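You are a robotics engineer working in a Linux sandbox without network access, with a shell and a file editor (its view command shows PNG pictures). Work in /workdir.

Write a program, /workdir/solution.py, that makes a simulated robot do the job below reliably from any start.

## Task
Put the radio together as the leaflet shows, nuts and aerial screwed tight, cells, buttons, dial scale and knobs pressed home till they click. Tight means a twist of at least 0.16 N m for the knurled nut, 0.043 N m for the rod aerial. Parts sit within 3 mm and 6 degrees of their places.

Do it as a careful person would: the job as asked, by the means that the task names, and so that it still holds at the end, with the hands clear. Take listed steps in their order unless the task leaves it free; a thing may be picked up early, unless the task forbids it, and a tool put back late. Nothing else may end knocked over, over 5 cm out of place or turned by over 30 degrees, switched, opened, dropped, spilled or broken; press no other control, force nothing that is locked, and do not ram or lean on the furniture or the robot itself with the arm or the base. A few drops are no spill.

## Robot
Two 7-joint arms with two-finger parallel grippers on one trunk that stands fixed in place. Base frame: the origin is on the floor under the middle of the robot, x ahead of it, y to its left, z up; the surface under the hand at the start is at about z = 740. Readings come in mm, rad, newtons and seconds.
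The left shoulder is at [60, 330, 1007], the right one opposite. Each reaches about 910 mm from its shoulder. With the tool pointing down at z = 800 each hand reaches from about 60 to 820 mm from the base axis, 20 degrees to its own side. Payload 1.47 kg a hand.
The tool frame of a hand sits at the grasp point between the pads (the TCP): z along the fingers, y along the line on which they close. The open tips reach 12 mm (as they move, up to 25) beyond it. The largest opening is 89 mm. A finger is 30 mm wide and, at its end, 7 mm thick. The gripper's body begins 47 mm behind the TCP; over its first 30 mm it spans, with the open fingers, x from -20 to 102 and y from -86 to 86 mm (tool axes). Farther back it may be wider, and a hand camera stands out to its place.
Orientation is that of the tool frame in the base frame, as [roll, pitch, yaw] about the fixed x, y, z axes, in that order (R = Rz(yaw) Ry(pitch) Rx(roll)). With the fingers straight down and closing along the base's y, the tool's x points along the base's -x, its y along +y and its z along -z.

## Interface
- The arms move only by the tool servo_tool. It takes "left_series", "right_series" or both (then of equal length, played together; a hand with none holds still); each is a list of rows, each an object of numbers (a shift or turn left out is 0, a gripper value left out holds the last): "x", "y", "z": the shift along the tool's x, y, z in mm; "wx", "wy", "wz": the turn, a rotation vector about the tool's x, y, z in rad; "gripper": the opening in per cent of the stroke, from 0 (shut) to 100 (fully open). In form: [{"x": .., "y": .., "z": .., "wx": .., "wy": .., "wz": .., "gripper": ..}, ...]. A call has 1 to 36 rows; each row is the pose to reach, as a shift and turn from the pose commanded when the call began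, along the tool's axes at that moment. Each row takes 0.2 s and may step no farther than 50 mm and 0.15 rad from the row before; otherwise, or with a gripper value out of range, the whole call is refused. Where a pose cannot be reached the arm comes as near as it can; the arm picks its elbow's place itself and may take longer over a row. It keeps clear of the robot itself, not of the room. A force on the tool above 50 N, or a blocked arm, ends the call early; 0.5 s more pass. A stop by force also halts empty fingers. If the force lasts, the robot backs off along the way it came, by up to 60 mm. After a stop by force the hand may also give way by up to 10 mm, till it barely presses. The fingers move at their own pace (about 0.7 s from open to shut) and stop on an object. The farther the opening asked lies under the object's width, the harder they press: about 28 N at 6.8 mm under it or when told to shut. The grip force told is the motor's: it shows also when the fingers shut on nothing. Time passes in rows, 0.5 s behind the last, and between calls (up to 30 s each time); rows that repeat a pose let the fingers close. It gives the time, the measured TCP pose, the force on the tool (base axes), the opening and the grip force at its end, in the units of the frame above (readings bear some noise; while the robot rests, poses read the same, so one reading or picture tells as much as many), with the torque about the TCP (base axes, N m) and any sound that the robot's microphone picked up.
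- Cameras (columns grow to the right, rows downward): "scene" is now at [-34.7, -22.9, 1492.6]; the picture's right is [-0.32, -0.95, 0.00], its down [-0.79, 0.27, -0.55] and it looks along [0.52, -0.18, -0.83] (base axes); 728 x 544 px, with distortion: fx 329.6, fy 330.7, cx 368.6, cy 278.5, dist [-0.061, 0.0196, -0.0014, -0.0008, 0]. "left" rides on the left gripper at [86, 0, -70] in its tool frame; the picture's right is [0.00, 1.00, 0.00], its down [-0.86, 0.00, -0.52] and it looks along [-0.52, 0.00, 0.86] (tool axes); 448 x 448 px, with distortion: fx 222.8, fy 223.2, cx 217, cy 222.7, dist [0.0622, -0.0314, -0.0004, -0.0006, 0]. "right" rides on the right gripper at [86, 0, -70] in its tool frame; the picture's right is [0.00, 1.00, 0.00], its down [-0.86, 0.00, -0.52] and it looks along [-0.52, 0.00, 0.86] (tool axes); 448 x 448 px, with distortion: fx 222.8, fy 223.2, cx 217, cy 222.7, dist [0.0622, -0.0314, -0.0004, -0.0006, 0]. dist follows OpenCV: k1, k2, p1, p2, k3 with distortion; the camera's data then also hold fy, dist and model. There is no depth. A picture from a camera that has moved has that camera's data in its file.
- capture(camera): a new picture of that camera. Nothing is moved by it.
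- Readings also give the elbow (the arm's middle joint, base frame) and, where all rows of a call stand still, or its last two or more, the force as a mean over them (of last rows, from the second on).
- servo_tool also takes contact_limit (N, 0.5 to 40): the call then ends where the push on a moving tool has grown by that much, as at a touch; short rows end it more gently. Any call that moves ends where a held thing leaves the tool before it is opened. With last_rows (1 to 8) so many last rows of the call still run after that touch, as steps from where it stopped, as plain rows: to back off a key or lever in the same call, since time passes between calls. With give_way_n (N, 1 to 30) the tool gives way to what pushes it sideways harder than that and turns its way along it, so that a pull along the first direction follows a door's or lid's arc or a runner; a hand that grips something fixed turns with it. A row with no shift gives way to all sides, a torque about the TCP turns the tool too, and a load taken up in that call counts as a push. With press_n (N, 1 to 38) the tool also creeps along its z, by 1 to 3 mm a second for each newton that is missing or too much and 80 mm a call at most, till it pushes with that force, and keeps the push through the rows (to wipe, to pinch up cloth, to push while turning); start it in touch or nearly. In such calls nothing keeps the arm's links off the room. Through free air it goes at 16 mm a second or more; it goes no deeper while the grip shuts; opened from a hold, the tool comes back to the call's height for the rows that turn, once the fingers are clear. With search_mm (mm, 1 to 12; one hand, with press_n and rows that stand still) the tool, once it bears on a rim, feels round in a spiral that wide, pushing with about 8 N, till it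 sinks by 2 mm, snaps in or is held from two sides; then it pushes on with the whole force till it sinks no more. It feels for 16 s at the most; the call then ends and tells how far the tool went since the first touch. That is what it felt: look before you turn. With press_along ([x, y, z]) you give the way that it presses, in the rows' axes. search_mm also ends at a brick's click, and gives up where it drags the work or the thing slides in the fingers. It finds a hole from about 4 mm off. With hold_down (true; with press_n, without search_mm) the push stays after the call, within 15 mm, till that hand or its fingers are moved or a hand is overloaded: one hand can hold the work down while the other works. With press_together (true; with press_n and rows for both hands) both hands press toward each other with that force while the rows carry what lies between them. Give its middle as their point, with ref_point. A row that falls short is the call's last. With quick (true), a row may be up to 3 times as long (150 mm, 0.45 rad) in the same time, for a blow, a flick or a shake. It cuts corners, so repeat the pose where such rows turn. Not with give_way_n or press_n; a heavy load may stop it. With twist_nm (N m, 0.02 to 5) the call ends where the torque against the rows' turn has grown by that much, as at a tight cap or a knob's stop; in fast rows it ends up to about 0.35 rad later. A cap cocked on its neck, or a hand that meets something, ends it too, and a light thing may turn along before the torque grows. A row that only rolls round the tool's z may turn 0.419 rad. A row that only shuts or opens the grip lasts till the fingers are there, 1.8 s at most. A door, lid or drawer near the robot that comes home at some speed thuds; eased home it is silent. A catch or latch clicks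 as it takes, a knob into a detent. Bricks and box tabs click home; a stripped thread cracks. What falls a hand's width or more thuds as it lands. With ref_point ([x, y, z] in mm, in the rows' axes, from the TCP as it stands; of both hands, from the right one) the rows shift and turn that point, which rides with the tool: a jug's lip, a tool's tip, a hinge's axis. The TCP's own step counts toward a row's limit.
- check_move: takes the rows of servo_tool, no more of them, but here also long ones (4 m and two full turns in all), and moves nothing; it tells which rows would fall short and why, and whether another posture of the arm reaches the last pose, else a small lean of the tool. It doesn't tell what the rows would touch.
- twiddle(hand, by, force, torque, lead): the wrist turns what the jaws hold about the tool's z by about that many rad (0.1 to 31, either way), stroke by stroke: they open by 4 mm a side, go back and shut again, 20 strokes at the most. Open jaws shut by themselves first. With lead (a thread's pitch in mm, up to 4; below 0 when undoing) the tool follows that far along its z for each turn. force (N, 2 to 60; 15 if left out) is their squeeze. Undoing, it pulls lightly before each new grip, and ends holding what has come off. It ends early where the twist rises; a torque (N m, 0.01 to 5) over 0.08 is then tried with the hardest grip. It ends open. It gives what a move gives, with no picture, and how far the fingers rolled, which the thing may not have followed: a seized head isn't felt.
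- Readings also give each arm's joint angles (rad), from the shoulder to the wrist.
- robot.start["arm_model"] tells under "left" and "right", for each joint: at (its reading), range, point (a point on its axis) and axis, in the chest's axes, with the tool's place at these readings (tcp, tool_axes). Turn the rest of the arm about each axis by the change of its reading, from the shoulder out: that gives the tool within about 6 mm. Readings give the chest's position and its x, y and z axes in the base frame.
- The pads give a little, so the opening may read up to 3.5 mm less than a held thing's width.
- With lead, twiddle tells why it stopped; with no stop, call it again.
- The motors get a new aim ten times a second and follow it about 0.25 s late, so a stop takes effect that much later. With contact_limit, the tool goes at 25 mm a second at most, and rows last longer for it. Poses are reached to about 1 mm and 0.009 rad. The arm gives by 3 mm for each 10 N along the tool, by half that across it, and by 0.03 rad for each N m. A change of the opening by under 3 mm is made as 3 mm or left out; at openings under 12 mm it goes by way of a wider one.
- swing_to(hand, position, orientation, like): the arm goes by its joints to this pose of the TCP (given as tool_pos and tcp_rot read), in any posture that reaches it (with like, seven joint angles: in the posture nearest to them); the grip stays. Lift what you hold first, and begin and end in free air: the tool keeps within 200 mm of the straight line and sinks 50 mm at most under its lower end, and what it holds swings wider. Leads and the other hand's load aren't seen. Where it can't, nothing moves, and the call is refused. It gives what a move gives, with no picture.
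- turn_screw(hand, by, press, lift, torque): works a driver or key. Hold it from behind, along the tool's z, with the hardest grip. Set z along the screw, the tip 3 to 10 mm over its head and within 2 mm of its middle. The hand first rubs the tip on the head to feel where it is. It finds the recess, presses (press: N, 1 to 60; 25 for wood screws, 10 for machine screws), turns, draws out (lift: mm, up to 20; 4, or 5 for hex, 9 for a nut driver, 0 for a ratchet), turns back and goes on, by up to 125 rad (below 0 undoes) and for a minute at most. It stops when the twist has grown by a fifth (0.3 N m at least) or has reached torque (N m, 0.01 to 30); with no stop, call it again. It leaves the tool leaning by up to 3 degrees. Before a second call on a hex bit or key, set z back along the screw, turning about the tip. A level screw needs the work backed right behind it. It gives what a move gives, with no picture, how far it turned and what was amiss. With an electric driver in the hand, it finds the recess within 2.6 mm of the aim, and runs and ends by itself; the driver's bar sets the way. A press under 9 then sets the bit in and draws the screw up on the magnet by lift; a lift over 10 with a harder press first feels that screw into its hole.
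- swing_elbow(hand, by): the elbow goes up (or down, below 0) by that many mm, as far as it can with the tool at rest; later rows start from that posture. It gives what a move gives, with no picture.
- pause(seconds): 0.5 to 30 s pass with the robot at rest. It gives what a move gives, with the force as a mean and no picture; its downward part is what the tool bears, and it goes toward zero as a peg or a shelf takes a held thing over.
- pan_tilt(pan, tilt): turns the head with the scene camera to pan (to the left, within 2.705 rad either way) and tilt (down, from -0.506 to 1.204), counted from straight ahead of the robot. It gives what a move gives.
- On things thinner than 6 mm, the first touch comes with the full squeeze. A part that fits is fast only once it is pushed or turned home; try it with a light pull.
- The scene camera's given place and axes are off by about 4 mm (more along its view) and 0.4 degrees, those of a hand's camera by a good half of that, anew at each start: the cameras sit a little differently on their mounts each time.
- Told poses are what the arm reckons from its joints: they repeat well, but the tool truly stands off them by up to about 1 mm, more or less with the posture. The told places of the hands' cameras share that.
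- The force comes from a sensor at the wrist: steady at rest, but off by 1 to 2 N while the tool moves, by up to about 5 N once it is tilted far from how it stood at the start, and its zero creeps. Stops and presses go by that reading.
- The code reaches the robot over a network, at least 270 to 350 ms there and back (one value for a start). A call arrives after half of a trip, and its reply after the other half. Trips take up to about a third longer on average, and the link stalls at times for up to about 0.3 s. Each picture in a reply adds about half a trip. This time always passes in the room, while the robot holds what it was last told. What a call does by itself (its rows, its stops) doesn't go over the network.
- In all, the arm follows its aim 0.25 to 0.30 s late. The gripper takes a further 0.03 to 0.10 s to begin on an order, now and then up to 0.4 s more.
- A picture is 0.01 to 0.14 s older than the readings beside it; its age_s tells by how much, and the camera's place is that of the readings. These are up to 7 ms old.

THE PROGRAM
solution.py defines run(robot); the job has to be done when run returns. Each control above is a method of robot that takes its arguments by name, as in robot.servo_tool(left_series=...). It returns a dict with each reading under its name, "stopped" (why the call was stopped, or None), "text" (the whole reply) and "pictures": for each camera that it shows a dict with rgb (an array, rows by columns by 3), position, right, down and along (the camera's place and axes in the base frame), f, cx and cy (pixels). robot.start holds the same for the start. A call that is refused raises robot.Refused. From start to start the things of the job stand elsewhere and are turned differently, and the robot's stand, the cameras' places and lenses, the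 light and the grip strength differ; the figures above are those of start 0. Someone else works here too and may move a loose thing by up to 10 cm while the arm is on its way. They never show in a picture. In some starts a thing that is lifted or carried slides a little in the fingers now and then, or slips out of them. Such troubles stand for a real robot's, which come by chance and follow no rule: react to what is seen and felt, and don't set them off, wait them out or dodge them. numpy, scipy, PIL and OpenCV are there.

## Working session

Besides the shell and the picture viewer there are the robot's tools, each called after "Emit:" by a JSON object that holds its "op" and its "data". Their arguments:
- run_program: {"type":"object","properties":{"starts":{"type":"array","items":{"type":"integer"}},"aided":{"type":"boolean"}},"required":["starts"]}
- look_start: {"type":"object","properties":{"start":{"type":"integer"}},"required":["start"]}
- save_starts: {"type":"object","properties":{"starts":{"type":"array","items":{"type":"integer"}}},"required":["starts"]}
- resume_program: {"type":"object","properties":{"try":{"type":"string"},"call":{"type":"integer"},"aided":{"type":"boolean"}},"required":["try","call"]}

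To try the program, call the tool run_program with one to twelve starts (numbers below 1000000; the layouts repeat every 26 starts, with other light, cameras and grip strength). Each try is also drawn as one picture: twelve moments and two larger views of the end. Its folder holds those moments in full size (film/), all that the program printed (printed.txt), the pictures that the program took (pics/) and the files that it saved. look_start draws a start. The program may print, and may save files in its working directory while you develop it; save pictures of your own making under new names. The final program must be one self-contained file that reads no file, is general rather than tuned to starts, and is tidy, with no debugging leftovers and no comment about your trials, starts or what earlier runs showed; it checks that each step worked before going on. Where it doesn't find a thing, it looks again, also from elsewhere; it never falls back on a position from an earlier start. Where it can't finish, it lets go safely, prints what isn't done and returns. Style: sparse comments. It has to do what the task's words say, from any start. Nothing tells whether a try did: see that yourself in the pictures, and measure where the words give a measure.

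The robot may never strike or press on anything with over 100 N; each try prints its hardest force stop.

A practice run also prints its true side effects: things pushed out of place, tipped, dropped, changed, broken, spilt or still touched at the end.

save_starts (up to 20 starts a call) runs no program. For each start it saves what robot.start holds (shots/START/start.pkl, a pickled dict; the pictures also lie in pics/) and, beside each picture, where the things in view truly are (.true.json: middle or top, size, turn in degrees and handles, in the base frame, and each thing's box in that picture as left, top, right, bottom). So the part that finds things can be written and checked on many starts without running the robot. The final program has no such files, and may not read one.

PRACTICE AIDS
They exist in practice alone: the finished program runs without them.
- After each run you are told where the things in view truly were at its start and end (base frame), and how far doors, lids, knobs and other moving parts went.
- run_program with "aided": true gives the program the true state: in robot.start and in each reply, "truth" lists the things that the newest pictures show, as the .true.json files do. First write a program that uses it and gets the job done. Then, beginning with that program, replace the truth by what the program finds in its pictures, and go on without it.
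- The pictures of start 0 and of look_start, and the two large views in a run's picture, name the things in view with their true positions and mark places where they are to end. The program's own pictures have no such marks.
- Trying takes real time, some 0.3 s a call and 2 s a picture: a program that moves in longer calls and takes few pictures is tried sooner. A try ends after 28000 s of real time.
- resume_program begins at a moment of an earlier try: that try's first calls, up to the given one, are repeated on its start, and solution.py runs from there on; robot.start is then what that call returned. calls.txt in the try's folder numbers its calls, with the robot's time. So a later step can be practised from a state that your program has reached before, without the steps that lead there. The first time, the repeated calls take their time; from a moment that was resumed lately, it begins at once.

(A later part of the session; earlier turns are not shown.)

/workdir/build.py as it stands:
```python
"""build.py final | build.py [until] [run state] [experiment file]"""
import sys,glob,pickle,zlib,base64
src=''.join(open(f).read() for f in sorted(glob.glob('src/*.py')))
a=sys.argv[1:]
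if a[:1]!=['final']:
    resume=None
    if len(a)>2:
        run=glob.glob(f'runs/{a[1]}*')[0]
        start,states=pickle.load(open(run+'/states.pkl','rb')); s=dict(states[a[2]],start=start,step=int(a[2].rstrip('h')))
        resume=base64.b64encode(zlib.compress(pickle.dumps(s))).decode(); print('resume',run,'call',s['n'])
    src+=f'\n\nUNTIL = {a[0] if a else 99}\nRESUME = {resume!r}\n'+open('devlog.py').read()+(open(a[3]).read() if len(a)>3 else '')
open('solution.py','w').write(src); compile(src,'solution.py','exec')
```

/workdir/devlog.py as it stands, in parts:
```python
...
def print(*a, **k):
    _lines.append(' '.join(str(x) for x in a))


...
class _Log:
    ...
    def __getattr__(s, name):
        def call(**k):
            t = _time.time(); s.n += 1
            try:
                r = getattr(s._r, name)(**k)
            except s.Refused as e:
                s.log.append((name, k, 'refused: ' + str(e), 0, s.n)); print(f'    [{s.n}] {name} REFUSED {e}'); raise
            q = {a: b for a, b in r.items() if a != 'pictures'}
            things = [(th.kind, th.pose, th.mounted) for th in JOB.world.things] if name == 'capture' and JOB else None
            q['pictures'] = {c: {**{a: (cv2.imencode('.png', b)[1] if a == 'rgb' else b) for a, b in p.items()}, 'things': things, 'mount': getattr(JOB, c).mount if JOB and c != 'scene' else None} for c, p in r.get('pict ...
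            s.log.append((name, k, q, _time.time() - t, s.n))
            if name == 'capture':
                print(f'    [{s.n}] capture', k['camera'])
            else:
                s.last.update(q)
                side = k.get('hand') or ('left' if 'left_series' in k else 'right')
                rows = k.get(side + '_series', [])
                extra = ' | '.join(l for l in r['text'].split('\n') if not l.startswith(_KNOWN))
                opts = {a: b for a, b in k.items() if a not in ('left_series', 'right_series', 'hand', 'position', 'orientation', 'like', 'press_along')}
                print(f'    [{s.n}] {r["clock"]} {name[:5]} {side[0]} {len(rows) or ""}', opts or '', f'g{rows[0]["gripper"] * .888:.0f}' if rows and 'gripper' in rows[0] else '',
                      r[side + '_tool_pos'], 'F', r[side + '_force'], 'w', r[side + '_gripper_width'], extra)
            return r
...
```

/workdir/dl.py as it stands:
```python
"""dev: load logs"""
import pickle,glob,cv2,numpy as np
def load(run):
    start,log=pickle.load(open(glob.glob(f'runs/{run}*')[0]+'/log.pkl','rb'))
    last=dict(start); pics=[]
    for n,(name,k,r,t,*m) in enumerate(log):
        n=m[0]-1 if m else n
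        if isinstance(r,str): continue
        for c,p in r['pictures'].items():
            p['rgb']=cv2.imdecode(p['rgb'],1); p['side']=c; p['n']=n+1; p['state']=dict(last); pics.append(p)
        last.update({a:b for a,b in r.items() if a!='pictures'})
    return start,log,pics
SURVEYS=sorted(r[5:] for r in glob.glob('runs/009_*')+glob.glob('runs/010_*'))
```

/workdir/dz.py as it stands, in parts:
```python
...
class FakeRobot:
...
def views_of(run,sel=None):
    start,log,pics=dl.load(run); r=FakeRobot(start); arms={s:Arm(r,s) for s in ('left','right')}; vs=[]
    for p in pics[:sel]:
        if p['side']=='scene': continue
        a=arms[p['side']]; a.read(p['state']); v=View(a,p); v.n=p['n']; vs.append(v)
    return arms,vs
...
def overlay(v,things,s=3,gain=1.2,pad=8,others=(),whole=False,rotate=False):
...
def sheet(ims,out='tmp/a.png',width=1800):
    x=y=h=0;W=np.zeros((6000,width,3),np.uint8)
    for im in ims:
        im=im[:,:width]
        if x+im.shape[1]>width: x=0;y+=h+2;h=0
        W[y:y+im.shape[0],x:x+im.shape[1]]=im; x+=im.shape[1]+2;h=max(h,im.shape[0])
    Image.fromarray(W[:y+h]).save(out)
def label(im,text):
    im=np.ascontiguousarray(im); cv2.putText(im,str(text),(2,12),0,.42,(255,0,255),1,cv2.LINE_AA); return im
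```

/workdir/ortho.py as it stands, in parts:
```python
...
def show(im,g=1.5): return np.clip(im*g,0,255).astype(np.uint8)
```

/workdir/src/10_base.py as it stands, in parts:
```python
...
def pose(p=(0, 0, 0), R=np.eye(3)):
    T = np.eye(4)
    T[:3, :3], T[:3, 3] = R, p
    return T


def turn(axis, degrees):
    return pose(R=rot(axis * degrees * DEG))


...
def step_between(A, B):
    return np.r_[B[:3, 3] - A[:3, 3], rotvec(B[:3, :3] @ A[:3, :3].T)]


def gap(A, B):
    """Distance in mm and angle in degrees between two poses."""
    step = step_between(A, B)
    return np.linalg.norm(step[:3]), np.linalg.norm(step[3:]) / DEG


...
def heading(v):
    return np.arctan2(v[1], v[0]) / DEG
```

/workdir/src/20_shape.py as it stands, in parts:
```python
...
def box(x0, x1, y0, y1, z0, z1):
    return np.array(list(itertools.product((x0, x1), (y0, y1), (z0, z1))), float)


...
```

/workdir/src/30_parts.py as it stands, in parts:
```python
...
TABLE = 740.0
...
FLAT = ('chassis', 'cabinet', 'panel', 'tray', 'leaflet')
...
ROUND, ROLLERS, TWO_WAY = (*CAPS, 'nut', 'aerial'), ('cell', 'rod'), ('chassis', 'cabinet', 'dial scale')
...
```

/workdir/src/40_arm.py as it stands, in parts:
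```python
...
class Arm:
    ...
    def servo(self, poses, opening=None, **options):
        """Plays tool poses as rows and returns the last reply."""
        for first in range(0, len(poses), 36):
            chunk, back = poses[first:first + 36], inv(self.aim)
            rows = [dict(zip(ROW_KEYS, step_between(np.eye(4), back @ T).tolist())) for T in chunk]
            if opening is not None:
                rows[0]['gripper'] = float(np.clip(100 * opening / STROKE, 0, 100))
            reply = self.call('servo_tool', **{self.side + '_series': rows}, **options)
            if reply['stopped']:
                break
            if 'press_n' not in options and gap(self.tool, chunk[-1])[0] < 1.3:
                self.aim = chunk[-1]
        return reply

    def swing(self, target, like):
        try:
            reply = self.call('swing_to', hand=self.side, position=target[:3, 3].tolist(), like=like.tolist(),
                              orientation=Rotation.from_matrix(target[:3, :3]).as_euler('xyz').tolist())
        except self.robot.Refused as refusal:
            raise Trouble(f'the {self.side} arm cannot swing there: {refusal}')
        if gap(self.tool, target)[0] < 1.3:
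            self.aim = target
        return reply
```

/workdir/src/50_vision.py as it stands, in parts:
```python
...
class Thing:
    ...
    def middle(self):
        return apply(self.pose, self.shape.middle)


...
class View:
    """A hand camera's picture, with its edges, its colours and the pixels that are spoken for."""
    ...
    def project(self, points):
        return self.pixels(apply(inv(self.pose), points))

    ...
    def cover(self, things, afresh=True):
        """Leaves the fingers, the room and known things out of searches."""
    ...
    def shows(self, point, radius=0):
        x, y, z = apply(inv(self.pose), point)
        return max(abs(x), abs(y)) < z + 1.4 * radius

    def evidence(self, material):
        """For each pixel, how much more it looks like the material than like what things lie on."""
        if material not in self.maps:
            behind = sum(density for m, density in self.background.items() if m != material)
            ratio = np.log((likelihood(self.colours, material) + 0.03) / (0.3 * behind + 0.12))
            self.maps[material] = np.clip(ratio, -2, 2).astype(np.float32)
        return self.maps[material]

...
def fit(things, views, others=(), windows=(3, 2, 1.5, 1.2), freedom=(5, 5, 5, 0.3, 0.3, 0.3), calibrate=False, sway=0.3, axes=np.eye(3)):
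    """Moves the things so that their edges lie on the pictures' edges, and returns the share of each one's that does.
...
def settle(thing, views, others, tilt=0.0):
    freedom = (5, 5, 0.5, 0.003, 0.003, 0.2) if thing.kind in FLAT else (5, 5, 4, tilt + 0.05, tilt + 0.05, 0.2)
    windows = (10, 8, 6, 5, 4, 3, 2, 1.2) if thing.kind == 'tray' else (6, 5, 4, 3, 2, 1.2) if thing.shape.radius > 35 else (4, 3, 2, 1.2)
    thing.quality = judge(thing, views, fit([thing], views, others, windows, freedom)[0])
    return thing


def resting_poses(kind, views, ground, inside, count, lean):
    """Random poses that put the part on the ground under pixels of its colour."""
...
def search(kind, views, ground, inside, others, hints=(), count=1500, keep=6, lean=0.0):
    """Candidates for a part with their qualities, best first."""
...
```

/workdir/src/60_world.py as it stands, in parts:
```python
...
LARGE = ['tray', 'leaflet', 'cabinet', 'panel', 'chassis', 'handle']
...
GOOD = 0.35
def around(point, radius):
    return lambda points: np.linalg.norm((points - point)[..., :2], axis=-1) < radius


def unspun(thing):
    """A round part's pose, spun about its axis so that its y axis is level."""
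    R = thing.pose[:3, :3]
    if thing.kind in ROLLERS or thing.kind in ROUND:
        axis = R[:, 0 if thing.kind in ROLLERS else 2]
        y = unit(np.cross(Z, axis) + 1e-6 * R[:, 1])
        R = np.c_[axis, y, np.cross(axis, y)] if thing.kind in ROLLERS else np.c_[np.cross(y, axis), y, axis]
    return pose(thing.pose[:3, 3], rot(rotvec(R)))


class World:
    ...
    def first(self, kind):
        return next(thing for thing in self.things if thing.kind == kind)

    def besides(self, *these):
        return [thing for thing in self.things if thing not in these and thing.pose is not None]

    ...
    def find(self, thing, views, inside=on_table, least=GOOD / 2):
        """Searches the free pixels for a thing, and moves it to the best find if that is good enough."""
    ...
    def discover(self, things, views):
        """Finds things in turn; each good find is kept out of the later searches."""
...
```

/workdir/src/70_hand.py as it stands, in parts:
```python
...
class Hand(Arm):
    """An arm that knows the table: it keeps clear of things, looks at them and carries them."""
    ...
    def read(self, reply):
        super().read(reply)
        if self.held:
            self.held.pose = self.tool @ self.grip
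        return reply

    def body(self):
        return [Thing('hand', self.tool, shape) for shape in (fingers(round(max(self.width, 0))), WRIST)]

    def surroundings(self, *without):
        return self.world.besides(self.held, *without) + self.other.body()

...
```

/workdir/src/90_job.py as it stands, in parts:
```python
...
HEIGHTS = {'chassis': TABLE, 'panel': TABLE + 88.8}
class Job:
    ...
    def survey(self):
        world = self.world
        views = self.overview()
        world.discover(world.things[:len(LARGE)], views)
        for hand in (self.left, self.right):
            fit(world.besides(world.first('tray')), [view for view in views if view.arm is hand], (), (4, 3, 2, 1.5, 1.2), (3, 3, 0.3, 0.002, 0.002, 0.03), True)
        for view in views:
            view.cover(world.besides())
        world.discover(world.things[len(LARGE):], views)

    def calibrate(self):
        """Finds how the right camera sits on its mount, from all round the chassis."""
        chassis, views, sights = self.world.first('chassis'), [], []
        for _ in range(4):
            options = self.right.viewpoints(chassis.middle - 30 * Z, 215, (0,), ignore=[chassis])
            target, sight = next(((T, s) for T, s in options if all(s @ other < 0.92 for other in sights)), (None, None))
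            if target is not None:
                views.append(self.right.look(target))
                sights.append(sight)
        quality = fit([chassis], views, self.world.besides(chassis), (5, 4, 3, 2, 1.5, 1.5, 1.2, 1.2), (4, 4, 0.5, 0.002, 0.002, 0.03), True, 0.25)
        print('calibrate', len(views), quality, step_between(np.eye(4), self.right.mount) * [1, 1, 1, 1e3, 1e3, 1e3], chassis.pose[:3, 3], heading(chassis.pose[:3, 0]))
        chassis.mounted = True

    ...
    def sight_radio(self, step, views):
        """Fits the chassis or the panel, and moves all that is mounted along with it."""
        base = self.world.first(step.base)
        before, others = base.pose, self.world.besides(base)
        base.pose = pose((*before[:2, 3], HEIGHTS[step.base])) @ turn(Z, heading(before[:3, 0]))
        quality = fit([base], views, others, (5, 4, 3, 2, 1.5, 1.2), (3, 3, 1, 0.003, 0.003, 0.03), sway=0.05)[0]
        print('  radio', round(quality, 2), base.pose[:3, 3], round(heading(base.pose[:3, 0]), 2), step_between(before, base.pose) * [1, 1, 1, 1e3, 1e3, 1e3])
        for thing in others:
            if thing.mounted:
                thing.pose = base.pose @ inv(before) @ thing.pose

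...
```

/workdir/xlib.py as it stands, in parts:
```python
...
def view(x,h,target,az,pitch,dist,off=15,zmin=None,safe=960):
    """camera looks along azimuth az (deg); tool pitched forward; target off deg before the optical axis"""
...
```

```bash
cd /workdir && wc -l solution.py; sed -n '20,200p' runs/011_start0/dev.txt | cut -c1-170 | grep -v capture | head -90
```

```text
1555 solution.py
    [20] 32.0 swing l    [460.1, -20.2, 989.6] F [-0.4, -0.1, 0.4] w 88.8 
    [22] 54.7 swing l    [300.1, 430.0, 1060.3] F [-0.5, 0.1, -0.2] w 88.8 
    [23] 56.7 swing r    [546.6, -291.8, 894.0] F [0.0, -0.6, -0.4] w 88.8 
    [25] 60.1 swing r    [549.9, -278.7, 894.6] F [-0.3, 0.0, -0.1] w 88.8 
    [27] 63.5 swing r    [563.6, -282.2, 894.6] F [0.2, 0.3, -0.2] w 88.8 
    [29] 70.5 swing r    [559.5, -295.4, 894.2] F [0.1, -0.1, -0.3] w 88.8 
calibrate 4 [0.58] [ 0.04 -3.38 -2.87 -0.63 -1.5   2.7 ] [ 555.51 -286.08  736.69] -90.07753864045728
=== 0 transformer at call 30
STEP transformer
    [31] 73.2 servo l 1  g31 [300.8, 429.8, 1060.1] F [-0.3, 0.4, 0.2] w 30.8 left joints allow a turn about the tool's z of: [4.712, -4.712]
    [32] 76.4 swing r    [329.3, -640.0, 1060.4] F [0.2, 0.1, 0.0] w 88.8 
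    [33] 79.7 swing l    [629.8, 149.0, 844.6] F [-0.6, -0.1, 0.0] w 30.8 
    [35] 81.7 servo l 3   [696.9, 116.9, 819.6] F [-0.2, 0.1, -0.3] w 30.8 left joints allow a turn about the tool's z of: [3.142, -3.491]
  locate transformer True 0.62 [700.77 112.37 754.72] moved [-0.48 -1.01  3.87] tilt 22.8
    [37] 83.7 servo l 1  g31 [700.9, 111.6, 802.9] F [-0.7, -0.1, 0.0] w 30.8 left joints allow a turn about the tool's z of: [3.316, -3.491]
    [38] 86.6 servo l 6 {'contact_limit': 5}  [702.5, 110.5, 774.6] F [-0.2, 0.1, 0.4] w 30.8 left joints allow a turn about the tool's z of: [3.316, -3.491]
    [39] 88.1 servo l 2  g0 [702.0, 110.8, 774.6] F [-0.4, 0.1, 0.2] w 12.7 left joints allow a turn about the tool's z of: [3.316, -3.491]
    [40] 89.7 servo l 3   [701.5, 109.6, 814.5] F [-0.2, -0.2, 0.4] w 12.7 left joints allow a turn about the tool's z of: [3.316, -3.491]
    [41] 92.3 servo l 3   [701.6, 109.6, 898.7] F [-0.3, 0.2, -0.3] w 13.2 left joints allow a turn about the tool's z of: [3.142, -3.316]
    [42] 95.2 swing l    [357.6, -204.7, 899.4] F [-0.6, 0.1, -0.1] w 13.2 
    [43] 96.9 servo l 4   [357.2, -204.9, 800.3] F [-1.2, 0.0, -0.6] w 13.2 left joints allow a turn about the tool's z of: [3.84, -3.84]
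    [44] 98.8 servo l 1   [356.8, -205.4, 779.9] F [-0.5, -0.2, -0.4] w 13.2 left joints allow a turn about the tool's z of: [3.84, -3.84]
    [45] 101.0 servo l 6 {'contact_limit': 2.5}  [357.2, -205.0, 769.7] F [-0.7, -0.6, 1.5] w 13.2 left joints allow a turn about the tool's z of: [3.84, -3.84]
    [46] 102.5 servo l 2  g29 [356.6, -204.5, 769.3] F [-0.4, 0.3, 0.7] w 28.9 left joints allow a turn about the tool's z of: [3.84, -3.84]
    [47] 103.8 servo l 2   [356.8, -204.5, 811.3] F [-0.4, 0.2, -0.1] w 28.9 left joints allow a turn about the tool's z of: [3.84, -3.84]
    [48] 105.8 servo l 1  g31 [356.8, -204.7, 811.2] F [-0.3, -0.1, 0.0] w 32.1 left joints allow a turn about the tool's z of: [3.84, -3.84]
    [49] 106.9 servo l 1   [356.5, -204.2, 839.7] F [-0.5, -0.1, 0.0] w 32.1 left joints allow a turn about the tool's z of: [3.84, -3.84]
    [50] 108.7 swing l    [320.1, -141.5, 843.8] F [-0.5, -0.2, 0.5] w 32.1 
    [52] 110.6 servo l 3   [357.9, -206.2, 818.4] F [-0.5, 0.1, 0.5] w 32.1 left joints allow a turn about the tool's z of: [3.491, -3.491]
  locate transformer True 0.75 [ 361.27 -209.3   751.89] moved [1.03 1.03 1.19] tilt 0.8
    [54] 112.9 servo l 1  g31 [361.8, -209.1, 799.8] F [-0.9, 0.1, 0.0] w 32.1 left joints allow a turn about the tool's z of: [3.491, -3.491]
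    [55] 115.0 servo l 6 {'contact_limit': 5}  [361.6, -209.2, 771.8] F [-0.4, 0.5, 0.0] w 32.1 left joints allow a turn about the tool's z of: [3.491, -3.491]
    [56] 116.7 servo l 2  g0 [361.6, -209.1, 771.7] F [-0.3, 0.6, -0.1] w 13.2 left joints allow a turn about the tool's z of: [3.491, -3.491]
    [57] 118.2 servo l 3   [360.9, -208.2, 810.8] F [-0.4, 0.5, -0.6] w 13.2 left joints allow a turn about the tool's z of: [3.491, -3.491]
    [58] 121.4 servo l 1   [361.3, -210.7, 802.0] F [-0.4, 0.2, -0.4] w 13.2 left joints allow a turn about the tool's z of: [3.491, -3.491]
    [59] 122.7 servo l 1   [359.4, -209.6, 780.2] F [-0.7, 0.0, -0.4] w 13.2 left joints allow a turn about the tool's z of: [3.491, -3.491]
    [60] 124.9 servo l 6 {'contact_limit': 2.5}  [359.8, -210.1, 771.7] F [-0.3, -0.2, 0.2] w 12.7 left joints allow a turn about the tool's z of: [3.491, -3.491] | stopp
    [61] 126.3 servo l 2  g29 [359.1, -209.7, 771.9] F [-0.4, -0.2, 0.1] w 28.9 left joints allow a turn about the tool's z of: [3.491, -3.491]
    [62] 127.6 servo l 2   [358.3, -209.8, 814.2] F [-0.6, 0.1, 0.0] w 28.9 left joints allow a turn about the tool's z of: [3.491, -3.491]
    [63] 129.6 servo l 1  g31 [358.5, -209.9, 814.0] F [-0.4, 0.2, 0.1] w 32.1 left joints allow a turn about the tool's z of: [3.491, -3.491]
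    [64] 131.1 servo l 3   [321.2, -140.6, 845.8] F [-0.8, 0.3, 0.2] w 32.1 left joints allow a turn about the tool's z of: [3.665, -3.665]
    [66] 133.2 servo l 3   [356.9, -206.3, 818.9] F [-0.3, 0.6, -0.3] w 32.1 left joints allow a turn about the tool's z of: [3.491, -3.491]
  locate transformer True 0.75 [ 361.14 -209.02  751.51] moved [ 1.19  1.28 -0.37] tilt 0.9
    [68] 135.5 servo l 1  g31 [360.5, -209.8, 798.4] F [-0.4, 0.1, -0.2] w 32.1 left joints allow a turn about the tool's z of: [3.491, -3.491]
    [69] 137.5 servo l 6 {'contact_limit': 5}  [361.2, -208.7, 770.9] F [-0.4, -0.1, 0.1] w 32.1 left joints allow a turn about the tool's z of: [3.491, -3.491]
    [70] 139.2 servo l 2  g0 [361.0, -208.8, 770.7] F [-0.3, 0.2, 0.2] w 13.2 left joints allow a turn about the tool's z of: [3.491, -3.491]
    [71] 140.8 servo l 3   [361.3, -208.8, 812.1] F [-0.5, -0.2, -0.3] w 13.2 left joints allow a turn about the tool's z of: [3.491, -3.491]
    [72] 144.0 servo l 1   [359.4, -209.1, 800.8] F [-0.6, 0.2, 0.1] w 13.2 left joints allow a turn about the tool's z of: [3.491, -3.491]
    [73] 145.1 servo l 1   [360.3, -210.3, 780.7] F [0.1, 0.0, -0.3] w 13.2 left joints allow a turn about the tool's z of: [3.491, -3.491]
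    [74] 147.3 servo l 6 {'contact_limit': 2.5}  [360.2, -209.8, 771.3] F [-0.2, 0.0, 0.6] w 12.7 left joints allow a turn about the tool's z of: [3.491, -3.491] | stoppe
    [75] 148.8 servo l 2  g29 [360.2, -209.8, 771.2] F [-0.3, 0.1, 0.2] w 28.9 left joints allow a turn about the tool's z of: [3.491, -3.491]
    [76] 150.0 servo l 2   [359.6, -209.7, 813.1] F [-1.1, 0.1, -0.3] w 28.9 left joints allow a turn about the tool's z of: [3.491, -3.491]
    [77] 152.0 servo l 1  g31 [359.6, -209.7, 813.2] F [-0.7, 0.2, 0.0] w 32.1 left joints allow a turn about the tool's z of: [3.491, -3.491]
    [78] 153.6 servo l 3   [320.8, -140.2, 844.8] F [-0.7, -0.1, 0.0] w 32.1 left joints allow a turn about the tool's z of: [3.665, -3.665]
    [80] 155.7 servo l 3   [358.1, -205.6, 819.5] F [-0.6, 0.3, 0.2] w 32.1 left joints allow a turn about the tool's z of: [3.491, -3.491]
  locate transformer True 0.75 [ 361.52 -209.07  750.5 ] moved [ 1.06  1.3  -1.62] tilt 1.5
    [82] 157.8 servo l 1  g31 [362.2, -208.0, 799.1] F [-0.7, 0.4, 0.4] w 32.1 left joints allow a turn about the tool's z of: [3.491, -3.491]
    [83] 159.9 servo l 6 {'contact_limit': 5}  [361.6, -208.6, 770.1] F [-0.3, 0.2, 0.4] w 32.1 left joints allow a turn about the tool's z of: [3.491, -3.491]
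    [84] 161.7 servo l 2  g0 [361.6, -208.5, 770.2] F [-0.5, 0.2, 0.4] w 13.2 left joints allow a turn about the tool's z of: [3.491, -3.491]
    [85] 163.3 servo l 3   [361.9, -208.1, 810.6] F [-0.4, 0.4, -0.3] w 13.2 left joints allow a turn about the tool's z of: [3.491, -3.491]
    [86] 166.5 servo l 1   [359.6, -208.8, 801.0] F [0.3, -0.2, -0.2] w 13.2 left joints allow a turn about the tool's z of: [3.491, -3.491]
    [87] 167.6 servo l 1   [359.7, -209.2, 781.5] F [-0.4, 0.8, 0.1] w 13.2 left joints allow a turn about the tool's z of: [3.491, -3.491]
    [88] 169.6 servo l 6 {'contact_limit': 2.5}  [359.2, -209.4, 770.2] F [-0.5, -0.1, 1.3] w 12.7 left joints allow a turn about the tool's z of: [3.491, -3.491]
    [89] 171.1 servo l 2  g29 [358.8, -208.9, 769.5] F [-0.4, 0.3, 0.0] w 28.9 left joints allow a turn about the tool's z of: [3.491, -3.491]
    [90] 172.4 servo l 2   [359.0, -208.9, 811.7] F [-0.5, 0.0, -0.4] w 28.9 left joints allow a turn about the tool's z of: [3.491, -3.491]
Traceback (most recent call last):
  File "solution.py", line 1546, in run
    _run(LOG)
    ~~~~^^^^^
  File "solution.py", line 1440, in run
    job.do(step)
    ~~~~~~^^^^^^
  File "solution.py", line 1514, in _new_do
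    return _do(self, step)
  File "solution.py", line 1432, in do
    self.fit_part(step)
    ~~~~~~~~~~~~~^^^^^^
  File "solution.py", line 1385, in fit_part
    self.take(step)
    ~~~~~~~~~^^^^^^
  File "solution.py", line 1350, in take
    raise Trouble(f'the {thing.kind} cannot be held as its place asks')
<run_path>.Trouble: the transformer cannot be held as its place asks
```

```bash
cd /workdir && cat > ed.py <<'E'
import os
def sub(f,a,b,n=1):
    f=f if os.path.exists(f) else [g for g in ('src/'+x for x in os.listdir('src')) if g[4:].startswith(f)][0]
    s=open(f).read(); assert s.count(a)>=1,(f,a); assert n==0 or s.count(a)==1,('many',f,a); open(f,'w').write(s.replace(a,b))
E
python3 - <<'E'
from ed import sub
sub('70',"self.world.besides(self.held, *without) + self.other.body()","self.world.besides(self.held, *without) + (self.other.body() if self.other.held else [])")
sub('40',"gap(self.tool, chunk[-1])[0] < 1.3","gap(self.tool, chunk[-1])[0] < 2.5")
sub('40',"gap(self.tool, target)[0] < 1.3","gap(self.tool, target)[0] < 2.5")
sub('devlog.py',"if not l.startswith(_KNOWN))","if not l.startswith(_KNOWN) and 'joints allow' not in l)")
sub('60','''def unspun(thing):''','''def levelled(T, height=TABLE):
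    return pose((*T[:2, 3], height)) @ turn(Z, heading(T[:3, 0]))


def unspun(thing):''')
sub('90',"base.pose = pose((*before[:2, 3], HEIGHTS[step.base])) @ turn(Z, heading(before[:3, 0]))","base.pose = levelled(before, HEIGHTS[step.base])")
sub('90','''        for hand in (self.left, self.right):
            fit(world.besides(world.first('tray')), [view for view in views if view.arm is hand], (), (4, 3, 2, 1.5, 1.2), (3, 3, 0.3, 0.002, 0.002, 0.03), True)
''','''        marks = [thing for thing in world.besides() if thing.kind in ('chassis', 'cabinet', 'panel', 'tray')]
        for thing in marks:
            thing.pose = levelled(thing.pose)
        for hand in (self.right, self.left):
            fit(marks, [view for view in views if view.arm is hand], (), (4, 3, 2, 1.5, 1.2), (3, 3, 0.01, 1e-4, 1e-4, 0.03), True)
            print(hand.side, step_between(np.eye(4), hand.mount) * [1, 1, 1, 1e3, 1e3, 1e3])
''')
sub('90',"(4, 4, 0.5, 0.002, 0.002, 0.03), True, 0.25)","(4, 4, 0.01, 1e-4, 1e-4, 0.03), True, 0.25)")
E
python3 build.py 1
```

```text
(no output)
```

Emit:
{"op": "run_program", "data": {"starts": [0]}}

```text
start 0: the program ran to its end; ended at 105 s after 50 calls; force stops 0; side effects: none; picture: runs/012_start0/film.png
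truly, at the start (base frame, mm): radio chassis middle [556.0, -286.0, 796.0], turned -90.0 degrees; transformer middle [701.0, 112.0, 755.0], turned -24.0 degrees; square speaker middle [278.0, -59.0, 750.0], turned -140.0 degrees; amplifier board middle [654.0, -13.0, 783.0], turned -90.0 degrees; tuner board middle [655.0, -89.0, 778.0], turned -90.0 degrees; ferrite rod middle [534.0, 65.0, 754.0], turned -90.0 degrees; radio cabinet middle [683.0, -544.0, 784.0], turned -123.0 degrees; control panel middle [489.0, -553.0, 750.0], turned 86.0 degrees; carrying handle middle [645.0, -295.0, 758.0], turned -90.0 degrees; radio cell middle [759.0, 71.0, 753.0], turned 39.0 degrees; radio cell middle [374.0, 96.0, 753.0], turned 59.0 degrees; radio cell middle [620.0, 113.0, 761.0], turned -40.0 degrees; knurled nut middle [711.0, -270.0, 746.0], turned 161.0 degrees; knurled nut middle [405.0, -104.0, 746.0], turned 156.0 degrees; red band button middle [602.0, -67.0, 754.0], turned -171.0 degrees; yellow band button middle [708.0, -129.0, 746.0], turned -19.0 degrees
truly, at the end (base frame, mm): radio chassis middle [556.0, -286.0, 796.0], turned -90.0 degrees; transformer middle [701.0, 112.0, 755.0], turned -24.0 degrees; square speaker middle [278.0, -59.0, 750.0], turned -140.0 degrees; amplifier board middle [654.0, -13.0, 783.0], turned -90.0 degrees; tuner board middle [655.0, -89.0, 778.0], turned -90.0 degrees; ferrite rod middle [534.0, 65.0, 754.0], turned -90.0 degrees; radio cabinet middle [683.0, -544.0, 784.0], turned -123.0 degrees; control panel middle [489.0, -553.0, 750.0], turned 86.0 degrees; carrying handle middle [645.0, -295.0, 758.0], turned -90.0 degrees; radio cell middle [374.0, 96.0, 753.0], turned 59.0 degrees; radio cell middle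 [620.0, 113.0, 761.0], turned -40.0 degrees; knurled nut middle [711.0, -270.0, 746.0], turned 161.0 degrees; knurled nut middle [405.0, -104.0, 746.0], turned 156.0 degrees; red band button middle [602.0, -67.0, 754.0], turned -171.0 degrees; yellow band button middle [708.0, -129.0, 746.0], turned -19.0 degrees; blue band button middle [460.0, -216.0, 746.0], turned -106.0 degrees
393, in fit_part
    self.take(step)
    ~~~~~~~~~^^^^^^
  File "solution.py", line 1353, in take
    self.hunt(thing)
    ~~~~~~~~~^^^^^^^
  File "solution.py", line 1182, in hunt
    raise Trouble(f'the {thing.kind} is nowhere to be seen')
<run_path>.Trouble: the transformer is nowhere to be seen

real 101 cpu 26 calls 50 in calls 75
```

```bash
cd /workdir && cat > show.sh <<'E'
#!/bin/bash
# show.sh run [from-pattern] : compact view of dev.txt
f=$(ls -d runs/$1* | head -1)/dev.txt
if [ -n "$2" ]; then sed -n "/$2/,\$p" $f; else cat $f; fi | grep -v '\] capture' | sed -e "s/contact_limit/cl/; s/[{}',]//g; s/  */ /g" | cut -c1-${W:-200}
E
chmod +x show.sh; ./show.sh 012 | grep -v '^ \[[0-9]\]\|^ \[[1-4][0-9]\]'
```

```text
right [ 0.35 -1.89 -6.05 0.33 -2.47 1.48]
left [-0.28 -0.28 2.9 0.8 5.26 1.89]
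calibrate 4 [0.58] [-0.02 -1.52 -5.84 0.24 -0.98 2.31] [ 555.71 -285.98 740. ] -90.04740634576005
=== 0 transformer at call 30
STEP transformer
Traceback (most recent call last):
 File "solution.py" line 1554 in run
 _run(LOG)
 ~~~~^^^^^
 File "solution.py" line 1448 in run
 job.do(step)
 ~~~~~~^^^^^^
 File "solution.py" line 1522 in _new_do
 return _do(self step)
 File "solution.py" line 1440 in do
 self.fit_part(step)
 ~~~~~~~~~~~~~^^^^^^
 File "solution.py" line 1393 in fit_part
 self.take(step)
 ~~~~~~~~~^^^^^^
 File "solution.py" line 1353 in take
 self.hunt(thing)
 ~~~~~~~~~^^^^^^^
 File "solution.py" line 1182 in hunt
 raise Trouble(fthe thing.kind is nowhere to be seen)
<run_path>.Trouble: the transformer is nowhere to be seen
```

```bash
cd /workdir && cat >> dz.py <<'E'
def replay(run,ns):
    """views with the world and mount as they were when each was taken"""
    start,log,pics=dl.load(run); r=FakeRobot(start); w=World(); arms={s:Hand(r,s,w) for s in('left','right')}; vs=[]
    arms['left'].other,arms['right'].other=arms['right'],arms['left']
    for p in pics:
        a=arms[p['side']]
        if p['n'] in ns or a.cast is None:
            a.read(p['state']); v=View(a,p); v.n=p['n']
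            if p['n'] in ns:
                vs.append(v); a.mount=p['mount']
                for t,(k,T,m) in zip(w.things,p['things']): t.pose,t.mounted=T,m
    return w,arms,vs
E
cat > t7.py <<'E'
from dz import *
w,arms,vs=replay('012',range(31,51)); print([v.n for v in vs])
for v in vs: v.cover(w.besides())
th=Thing('transformer',pose((701,112,755))@turn(Z,-24)@pose((0,0,-11)))
ims=[]
for v in vs:
    if v.shows(th.middle):
        c=v.project(th.middle[None])[0].astype(int); a=np.maximum(c-25,0); sl=np.s_[a[1]:a[1]+50,a[0]:a[0]+50]
        for im in (v.rgb[sl],v.rgb[sl]*(1-v.taken[sl][...,None]),np.repeat((v.evidence('iron')[sl][...,None]*60+128).astype(np.uint8),3,2)): ims.append(label(cv2.resize(im,None,fx=4,fy=4,interpolation=0),v.n))
sheet(ims,width=1230)
for k in range(3):
  for o in ({},dict(count=4000,keep=10,lean=.5)):
    f=search('transformer',vs,w.ground,on_table,w.besides(),**o); print([(round(float(t.quality),2),t.middle.round().tolist()) for t in f[:4]])
print(len(resting_poses('transformer',vs,w.ground,on_table,40000,0)),len(resting_poses('transformer',vs,w.ground,around(th.middle,25),40000,0)))
print([t.kind for t in w.besides() if np.linalg.norm(t.middle-th.middle)<60],[(t.kind,t.middle.round()) for t in w.besides() if 'knob' in t.kind])
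E
python3 t7.py
```

```text
[32, 34, 36, 38, 40, 42, 44, 46, 48, 50]
[(0.08, [779.0, -94.0, 751.0]), (0.0, [845.0, -106.0, 755.0]), (0.0, [864.0, -341.0, 745.0]), (0.0, [850.0, -111.0, 750.0])]
[(0.0, [843.0, -107.0, 748.0]), (0.0, [849.0, -105.0, 757.0]), (0.0, [849.0, -115.0, 747.0]), (0.0, [844.0, -98.0, 757.0])]
[(0.0, [846.0, -111.0, 749.0]), (0.0, [864.0, -341.0, 745.0]), (0.0, [842.0, -108.0, 750.0]), (0.0, [857.0, -86.0, 749.0])]
[(0.0, [851.0, -109.0, 753.0]), (0.0, [866.0, -124.0, 750.0]), (0.0, [834.0, -111.0, 752.0]), (0.0, [840.0, -103.0, 753.0])]
[(0.1, [779.0, -103.0, 750.0]), (0.0, [844.0, -109.0, 756.0]), (0.0, [848.0, -105.0, 752.0]), (0.0, [855.0, -122.0, 749.0])]
[(0.03, [781.0, -95.0, 760.0]), (0.0, [847.0, -107.0, 752.0]), (0.0, [851.0, -88.0, 756.0]), (0.0, [834.0, -112.0, 754.0])]
38422 139
[] []
```

View /workdir/tmp/a.png

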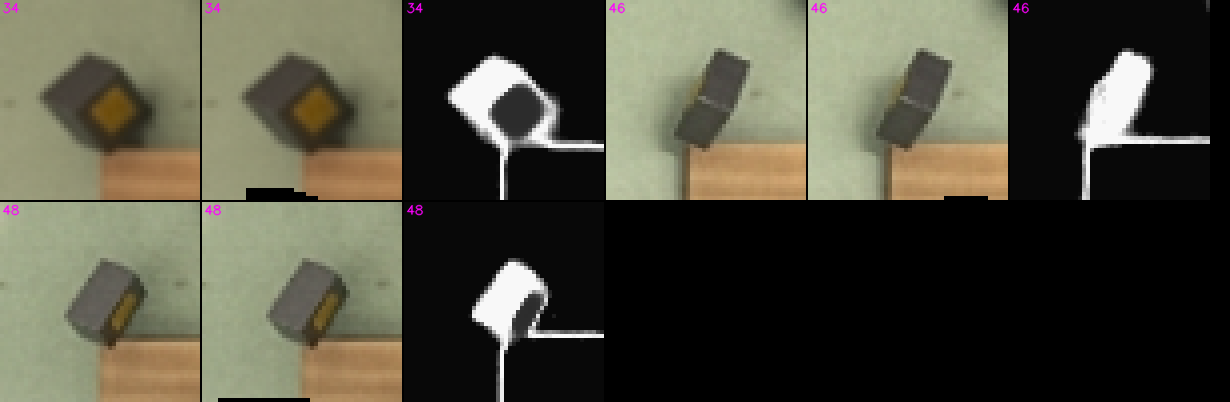

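```bash
cd /workdir && cat > t7.py <<'E'
from dz import *
for run in dl.SURVEYS[:12:2]+['011','012']:
    arms,vs=views_of(run,10); w=World(); w.discover(w.things[:1],vs)
    f=search('leaflet',vs,w.ground,on_table,w.besides()); print(run,[(round(float(t.quality),2),np.round(t.marks,2).tolist(),t.pose[:3,3].round().tolist(),round(heading(t.pose[:3,0]))) for t in f[:2]])
sheet([overlay(v,f[:1],1,whole=True) for v in vs if v.n in(5,7,17,19)])
E
python3 t7.py
```

```text
009_start1 [(0.52, [0.75, 1.8, 0.27], [760.0, -336.0, 740.0], -86), (0.52, [0.74, 1.8, 0.27], [760.0, -336.0, 740.0], -86)]
009_start19 [(0.82, [0.88, 1.77, 0.12], [781.0, -229.0, 742.0], -92), (0.17, [0.24, 1.08, 0.22], [773.0, -336.0, 740.0], -94)]
010_start0 [(0.63, [0.74, 1.67, 0.17], [772.0, -196.0, 741.0], -89), (0.63, [0.74, 1.67, 0.17], [772.0, -196.0, 741.0], -89)]
010_start16 [(0.71, [0.8, 1.76, 0.14], [803.0, -264.0, 740.0], -88), (0.6, [0.72, 1.72, 0.18], [804.0, -268.0, 739.0], -88)]
010_start21 [(0.62, [0.81, 1.78, 0.22], [755.0, -230.0, 740.0], -85), (0.62, [0.81, 1.78, 0.22], [755.0, -230.0, 740.0], -85)]
010_start6 [(0.8, [0.88, 1.78, 0.12], [777.0, -244.0, 742.0], -89), (0.8, [0.88, 1.76, 0.12], [777.0, -244.0, 741.0], -89)]
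011 [(0.41, [0.68, 1.72, 0.33], [772.0, -202.0, 741.0], -89), (0.05, [0.29, 1.79, 0.62], [783.0, -181.0, 739.0], -93)]
012 [(0.66, [0.8, 1.76, 0.18], [773.0, -194.0, 739.0], -89), (0.04, [0.11, 0.98, 0.43], [498.0, -391.0, 740.0], -102)]
```

View /workdir/tmp/a.png

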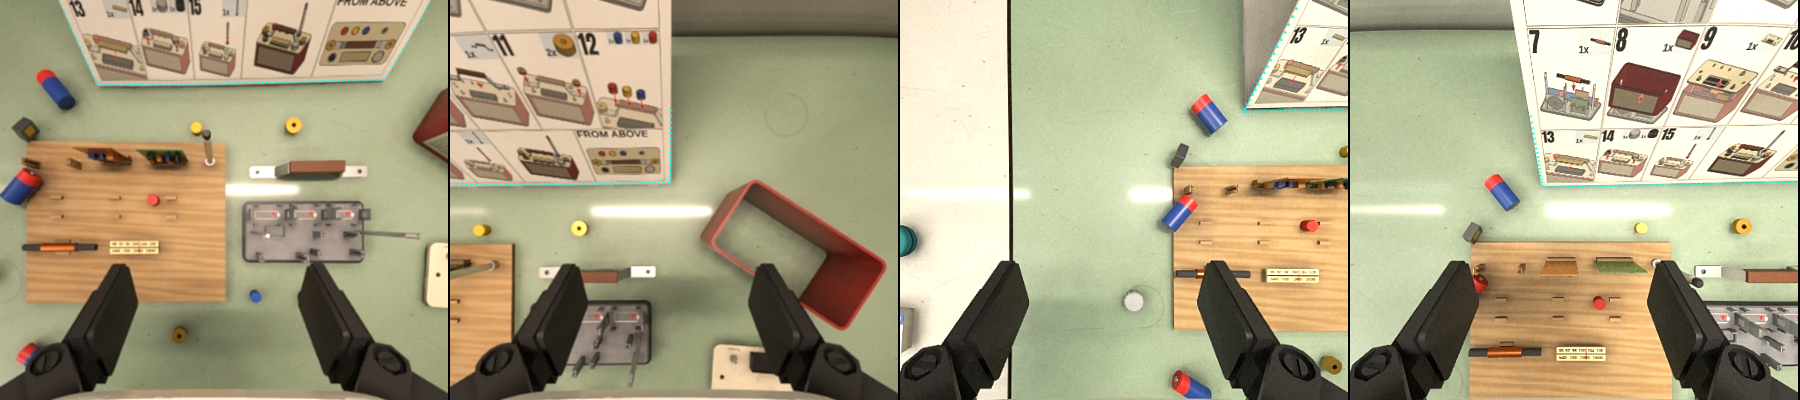

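```bash
cd /workdir && python3 - <<'E'
from ed import sub
sub('30',"[(box(-210, 210, 0, 1.5, 1, 120), 'paper'), (box(-210, 210, 0, 1.5, 120, 300), 'rough')]","[(box(-210, 210, 0, 1.5, 1, 300), 'paper')]")
sub('60','''        found = search(thing.kind, views, self.ground, inside, others, hints)
        if not found or found[0].quality < GOOD + 0.1:
            found += search(thing.kind, views, self.ground, inside, others, count=4000, keep=10, lean=0.5)
        best = max(found, key=lambda find: find.quality, default=Thing(thing.kind))
        if thing.kind in TWO_WAY and found:''','''        best = Thing(thing.kind)
        for count, keep, lean in ((1500, 6, 0), (4000, 10, 0.5), (4000, 10, 0.25)):
            if best.quality < GOOD + 0.1:
                found = search(thing.kind, views, self.ground, inside, others, () if lean else hints, count, keep, lean * (thing.kind not in FLAT))
                best = max((best, *found), key=lambda find: find.quality)
        if thing.kind in TWO_WAY and best.pose is not None:''')
E
cat > t7.py <<'E'
from dz import *
for run in dl.SURVEYS[:12:3]+['011','012']:
    arms,vs=views_of(run,10); w=World(); w.discover(w.things[:1],vs)
    for k in range(4):
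        f=search('leaflet',vs,w.ground,on_table,w.besides()); print(run,[(round(float(t.quality),2),np.round(t.marks,2).tolist(),t.pose[:3,3].round().tolist(),round(heading(t.pose[:3,0]))) for t in f[:2]])
E
python3 t7.py
```

```text
009_start1 [(0.67, [0.81, 1.79, 0.18], [758.0, -329.0, 742.0], -86), (0.64, [0.8, 1.81, 0.21], [759.0, -326.0, 740.0], -86)]
009_start1 [(0.73, [0.88, 1.77, 0.18], [759.0, -328.0, 741.0], -87), (0.49, [0.66, 1.72, 0.23], [758.0, -315.0, 741.0], -86)]
009_start1 [(0.73, [0.88, 1.77, 0.18], [759.0, -328.0, 741.0], -87), (0.5, [0.66, 1.72, 0.23], [758.0, -315.0, 741.0], -86)]
009_start1 [(0.73, [0.88, 1.77, 0.18], [759.0, -328.0, 741.0], -87), (0.66, [0.8, 1.77, 0.19], [759.0, -328.0, 741.0], -87)]
009_start7 [(0.8, [0.89, 1.78, 0.13], [763.0, -202.0, 742.0], -92), (0.8, [0.89, 1.78, 0.13], [763.0, -202.0, 742.0], -92)]
009_start7 [(0.8, [0.89, 1.78, 0.13], [763.0, -202.0, 742.0], -92), (0.8, [0.88, 1.76, 0.13], [764.0, -202.0, 742.0], -92)]
009_start7 [(0.8, [0.89, 1.78, 0.13], [763.0, -202.0, 742.0], -92), (0.8, [0.88, 1.76, 0.13], [764.0, -202.0, 742.0], -92)]
009_start7 [(0.8, [0.89, 1.78, 0.13], [763.0, -202.0, 742.0], -92), (0.8, [0.88, 1.76, 0.13], [764.0, -202.0, 742.0], -92)]
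010_start16 [(0.52, [0.59, 1.27, 0.15], [804.0, -303.0, 740.0], -88), (0.15, [0.18, 1.02, 0.15], [799.0, -319.0, 740.0], -85)]
010_start16 [(0.63, [0.76, 1.46, 0.18], [802.0, -273.0, 740.0], -88), (0.23, [0.26, 1.25, 0.15], [801.0, -323.0, 740.0], -86)]
010_start16 [(0.8, [0.85, 1.72, 0.1], [800.0, -260.0, 742.0], -88), (0.57, [0.68, 1.38, 0.18], [803.0, -289.0, 740.0], -88)]
010_start16 [(0.8, [0.85, 1.72, 0.1], [800.0, -260.0, 742.0], -88), (0.75, [0.79, 1.75, 0.1], [802.0, -257.0, 740.0], -88)]
010_start25 [(0.77, [0.86, 1.69, 0.14], [783.0, -226.0, 741.0], -89), (0.77, [0.86, 1.69, 0.14], [783.0, -226.0, 741.0], -89)]
010_start25 [(0.73, [0.8, 1.67, 0.12], [782.0, -228.0, 742.0], -90), (0.48, [0.61, 1.4, 0.21], [784.0, -250.0, 740.0], -89)]
010_start25 [(0.77, [0.86, 1.69, 0.14], [783.0, -226.0, 741.0], -89), (0.41, [0.52, 1.21, 0.21], [786.0, -318.0, 740.0], -89)]
010_start25 [(0.79, [0.87, 1.7, 0.13], [782.0, -227.0, 741.0], -89), (0.7, [0.79, 1.73, 0.14], [784.0, -227.0, 739.0], -89)]
011 [(0.24, [0.44, 1.77, 0.37], [775.0, -188.0, 740.0], -91), (0.17, [0.37, 1.79, 0.43], [777.0, -186.0, 740.0], -92)]
011 [(0.26, [0.45, 1.76, 0.34], [774.0, -188.0, 740.0], -91), (0.17, [0.37, 1.79, 0.43], [777.0, -186.0, 740.0], -92)]
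011 [(0.46, [0.64, 1.74, 0.25], [773.0, -189.0, 739.0], -89), (0.45, [0.63, 1.76, 0.25], [773.0, -189.0, 739.0], -89)]
011 [(0.42, [0.58, 1.75, 0.25], [774.0, -191.0, 741.0], -90), (0.17, [0.37, 1.79, 0.42], [777.0, -186.0, 740.0], -92)]
012 [(0.64, [0.75, 1.69, 0.17], [772.0, -194.0, 739.0], -89), (0.27, [0.45, 1.79, 0.33], [773.0, -188.0, 740.0], -91)]
012 [(0.47, [0.65, 1.73, 0.25], [773.0, -190.0, 739.0], -89), (0.19, [0.4, 1.81, 0.42], [776.0, -186.0, 740.0], -92)]
012 [(0.21, [0.43, 1.78, 0.4], [775.0, -187.0, 740.0], -91), (0.18, [0.39, 1.82, 0.42], [776.0, -186.0, 740.0], -92)]
012 [(0.71, [0.85, 1.65, 0.18], [773.0, -193.0, 739.0], -89), (0.18, [0.38, 1.81, 0.43], [776.0, -186.0, 740.0], -92)]
```

```bash
cd /workdir && python3 - <<'E'
from ed import sub
sub('50',"if thing.kind == 'tray' else","if thing.shape.radius > 150 else")
sub('90',"        world.discover(world.things[len(LARGE):], views)\n","        world.discover(world.things[len(LARGE):], views)\n        print('survey', ' | '.join(f'{t.kind} {t.quality:.2f} ' + ('' if t.pose is None else str(t.middle.round().astype(int).tolist())) for t in world.things))\n")
E
python3 build.py 4
```

```text
(no output)
```

Emit:
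{"op": "run_program", "data": {"starts": [0]}}

```text
start 0: the program ran to its end; ended at 81 s after 36 calls; force stops 0; side effects: none; picture: runs/013_start0/film.png
truly, at the start (base frame, mm): radio chassis middle [556.0, -286.0, 796.0], turned -90.0 degrees; transformer middle [701.0, 112.0, 755.0], turned -24.0 degrees; square speaker middle [278.0, -59.0, 750.0], turned -140.0 degrees; amplifier board middle [654.0, -13.0, 783.0], turned -90.0 degrees; tuner board middle [655.0, -89.0, 778.0], turned -90.0 degrees; ferrite rod middle [534.0, 65.0, 754.0], turned -90.0 degrees; radio cabinet middle [683.0, -544.0, 784.0], turned -123.0 degrees; control panel middle [489.0, -553.0, 750.0], turned 86.0 degrees; carrying handle middle [645.0, -295.0, 758.0], turned -90.0 degrees; radio cell middle [759.0, 71.0, 753.0], turned 39.0 degrees; radio cell middle [374.0, 96.0, 753.0], turned 59.0 degrees; radio cell middle [620.0, 113.0, 761.0], turned -40.0 degrees; knurled nut middle [711.0, -270.0, 746.0], turned 161.0 degrees; knurled nut middle [405.0, -104.0, 746.0], turned 156.0 degrees; red band button middle [602.0, -67.0, 754.0], turned -171.0 degrees; yellow band button middle [708.0, -129.0, 746.0], turned -19.0 degrees
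truly, at the end (base frame, mm): radio chassis middle [556.0, -286.0, 796.0], turned -90.0 degrees; transformer middle [701.0, 112.0, 755.0], turned -24.0 degrees; square speaker middle [278.0, -59.0, 750.0], turned -140.0 degrees; amplifier board middle [654.0, -13.0, 783.0], turned -90.0 degrees; tuner board middle [655.0, -89.0, 778.0], turned -90.0 degrees; ferrite rod middle [534.0, 65.0, 754.0], turned -90.0 degrees; radio cabinet middle [683.0, -544.0, 784.0], turned -123.0 degrees; control panel middle [489.0, -553.0, 750.0], turned 86.0 degrees; carrying handle middle [645.0, -295.0, 758.0], turned -90.0 degrees; radio cell middle [759.0, 71.0, 753.0], turned 39.0 degrees; radio cell middle [374.0, 96.0, 753.0], turned 59.0 degrees; radio cell middle [620.0, 113.0, 761.0], turned -40.0 degrees; knurled nut middle [711.0, -270.0, 746.0], turned 161.0 degrees; knurled nut middle [405.0, -104.0, 746.0], turned 156.0 degrees; red band button middle [602.0, -67.0, 754.0], turned -171.0 degrees; yellow band button middle [708.0, -129.0, 746.0], turned -19.0 degrees
ine 1395, in fit_part
    self.take(step)
    ~~~~~~~~~^^^^^^
  File "solution.py", line 1359, in take
    self.fetch(step)
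    ~~~~~~~~~~^^^^^^
  File "solution.py", line 1268, in fetch
    raise Trouble(f'no hand can get at the {thing.kind}')
<run_path>.Trouble: no hand can get at the transformer

real 73 cpu 20 calls 36 in calls 54
```

```bash
cd /workdir && ./show.sh 013 | grep -v '^ \[[0-9]\]\|^ \[[1-4][0-9]\]' | head -130
```

```text
right [-0.03 -3.15 -5.61 0.18 -0.69 2.3 ]
left [-0.32 -0.01 2.97 1.86 5.82 0.51]
survey tray 0.54 [571 -28 760] | leaflet 0.64 [846 -192 871] | cabinet 0.58 [684 -544 784] | panel 0.72 [491 -553 750] | chassis 0.45 [556 -286 797] | handle 0.59 [644 -296 755] | cell 0.69 [375 96 75
calibrate 4 [0.57] [ 0.01 -1.57 -5.69 0. -0.67 2.17] [ 555.6 -285.94 740. ] -90.03947373746159
=== 0 transformer at call 30
STEP transformer
 locate transformer True 0.53 [698.91 112.29 746.42] moved [-3.48 1.43 -7.23] tilt 1.2
Traceback (most recent call last):
 File "solution.py" line 1556 in run
 _run(LOG)
 ~~~~^^^^^
 File "solution.py" line 1450 in run
 job.do(step)
 ~~~~~~^^^^^^
 File "solution.py" line 1524 in _new_do
 return _do(self step)
 File "solution.py" line 1442 in do
 self.fit_part(step)
 ~~~~~~~~~~~~~^^^^^^
 File "solution.py" line 1395 in fit_part
 self.take(step)
 ~~~~~~~~~^^^^^^
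 File "solution.py" line 1359 in take
 self.fetch(step)
 ~~~~~~~~~~^^^^^^
 File "solution.py" line 1268 in fetch
 raise Trouble(fno hand can get at the thing.kind)
<run_path>.Trouble: no hand can get at the transformer
```

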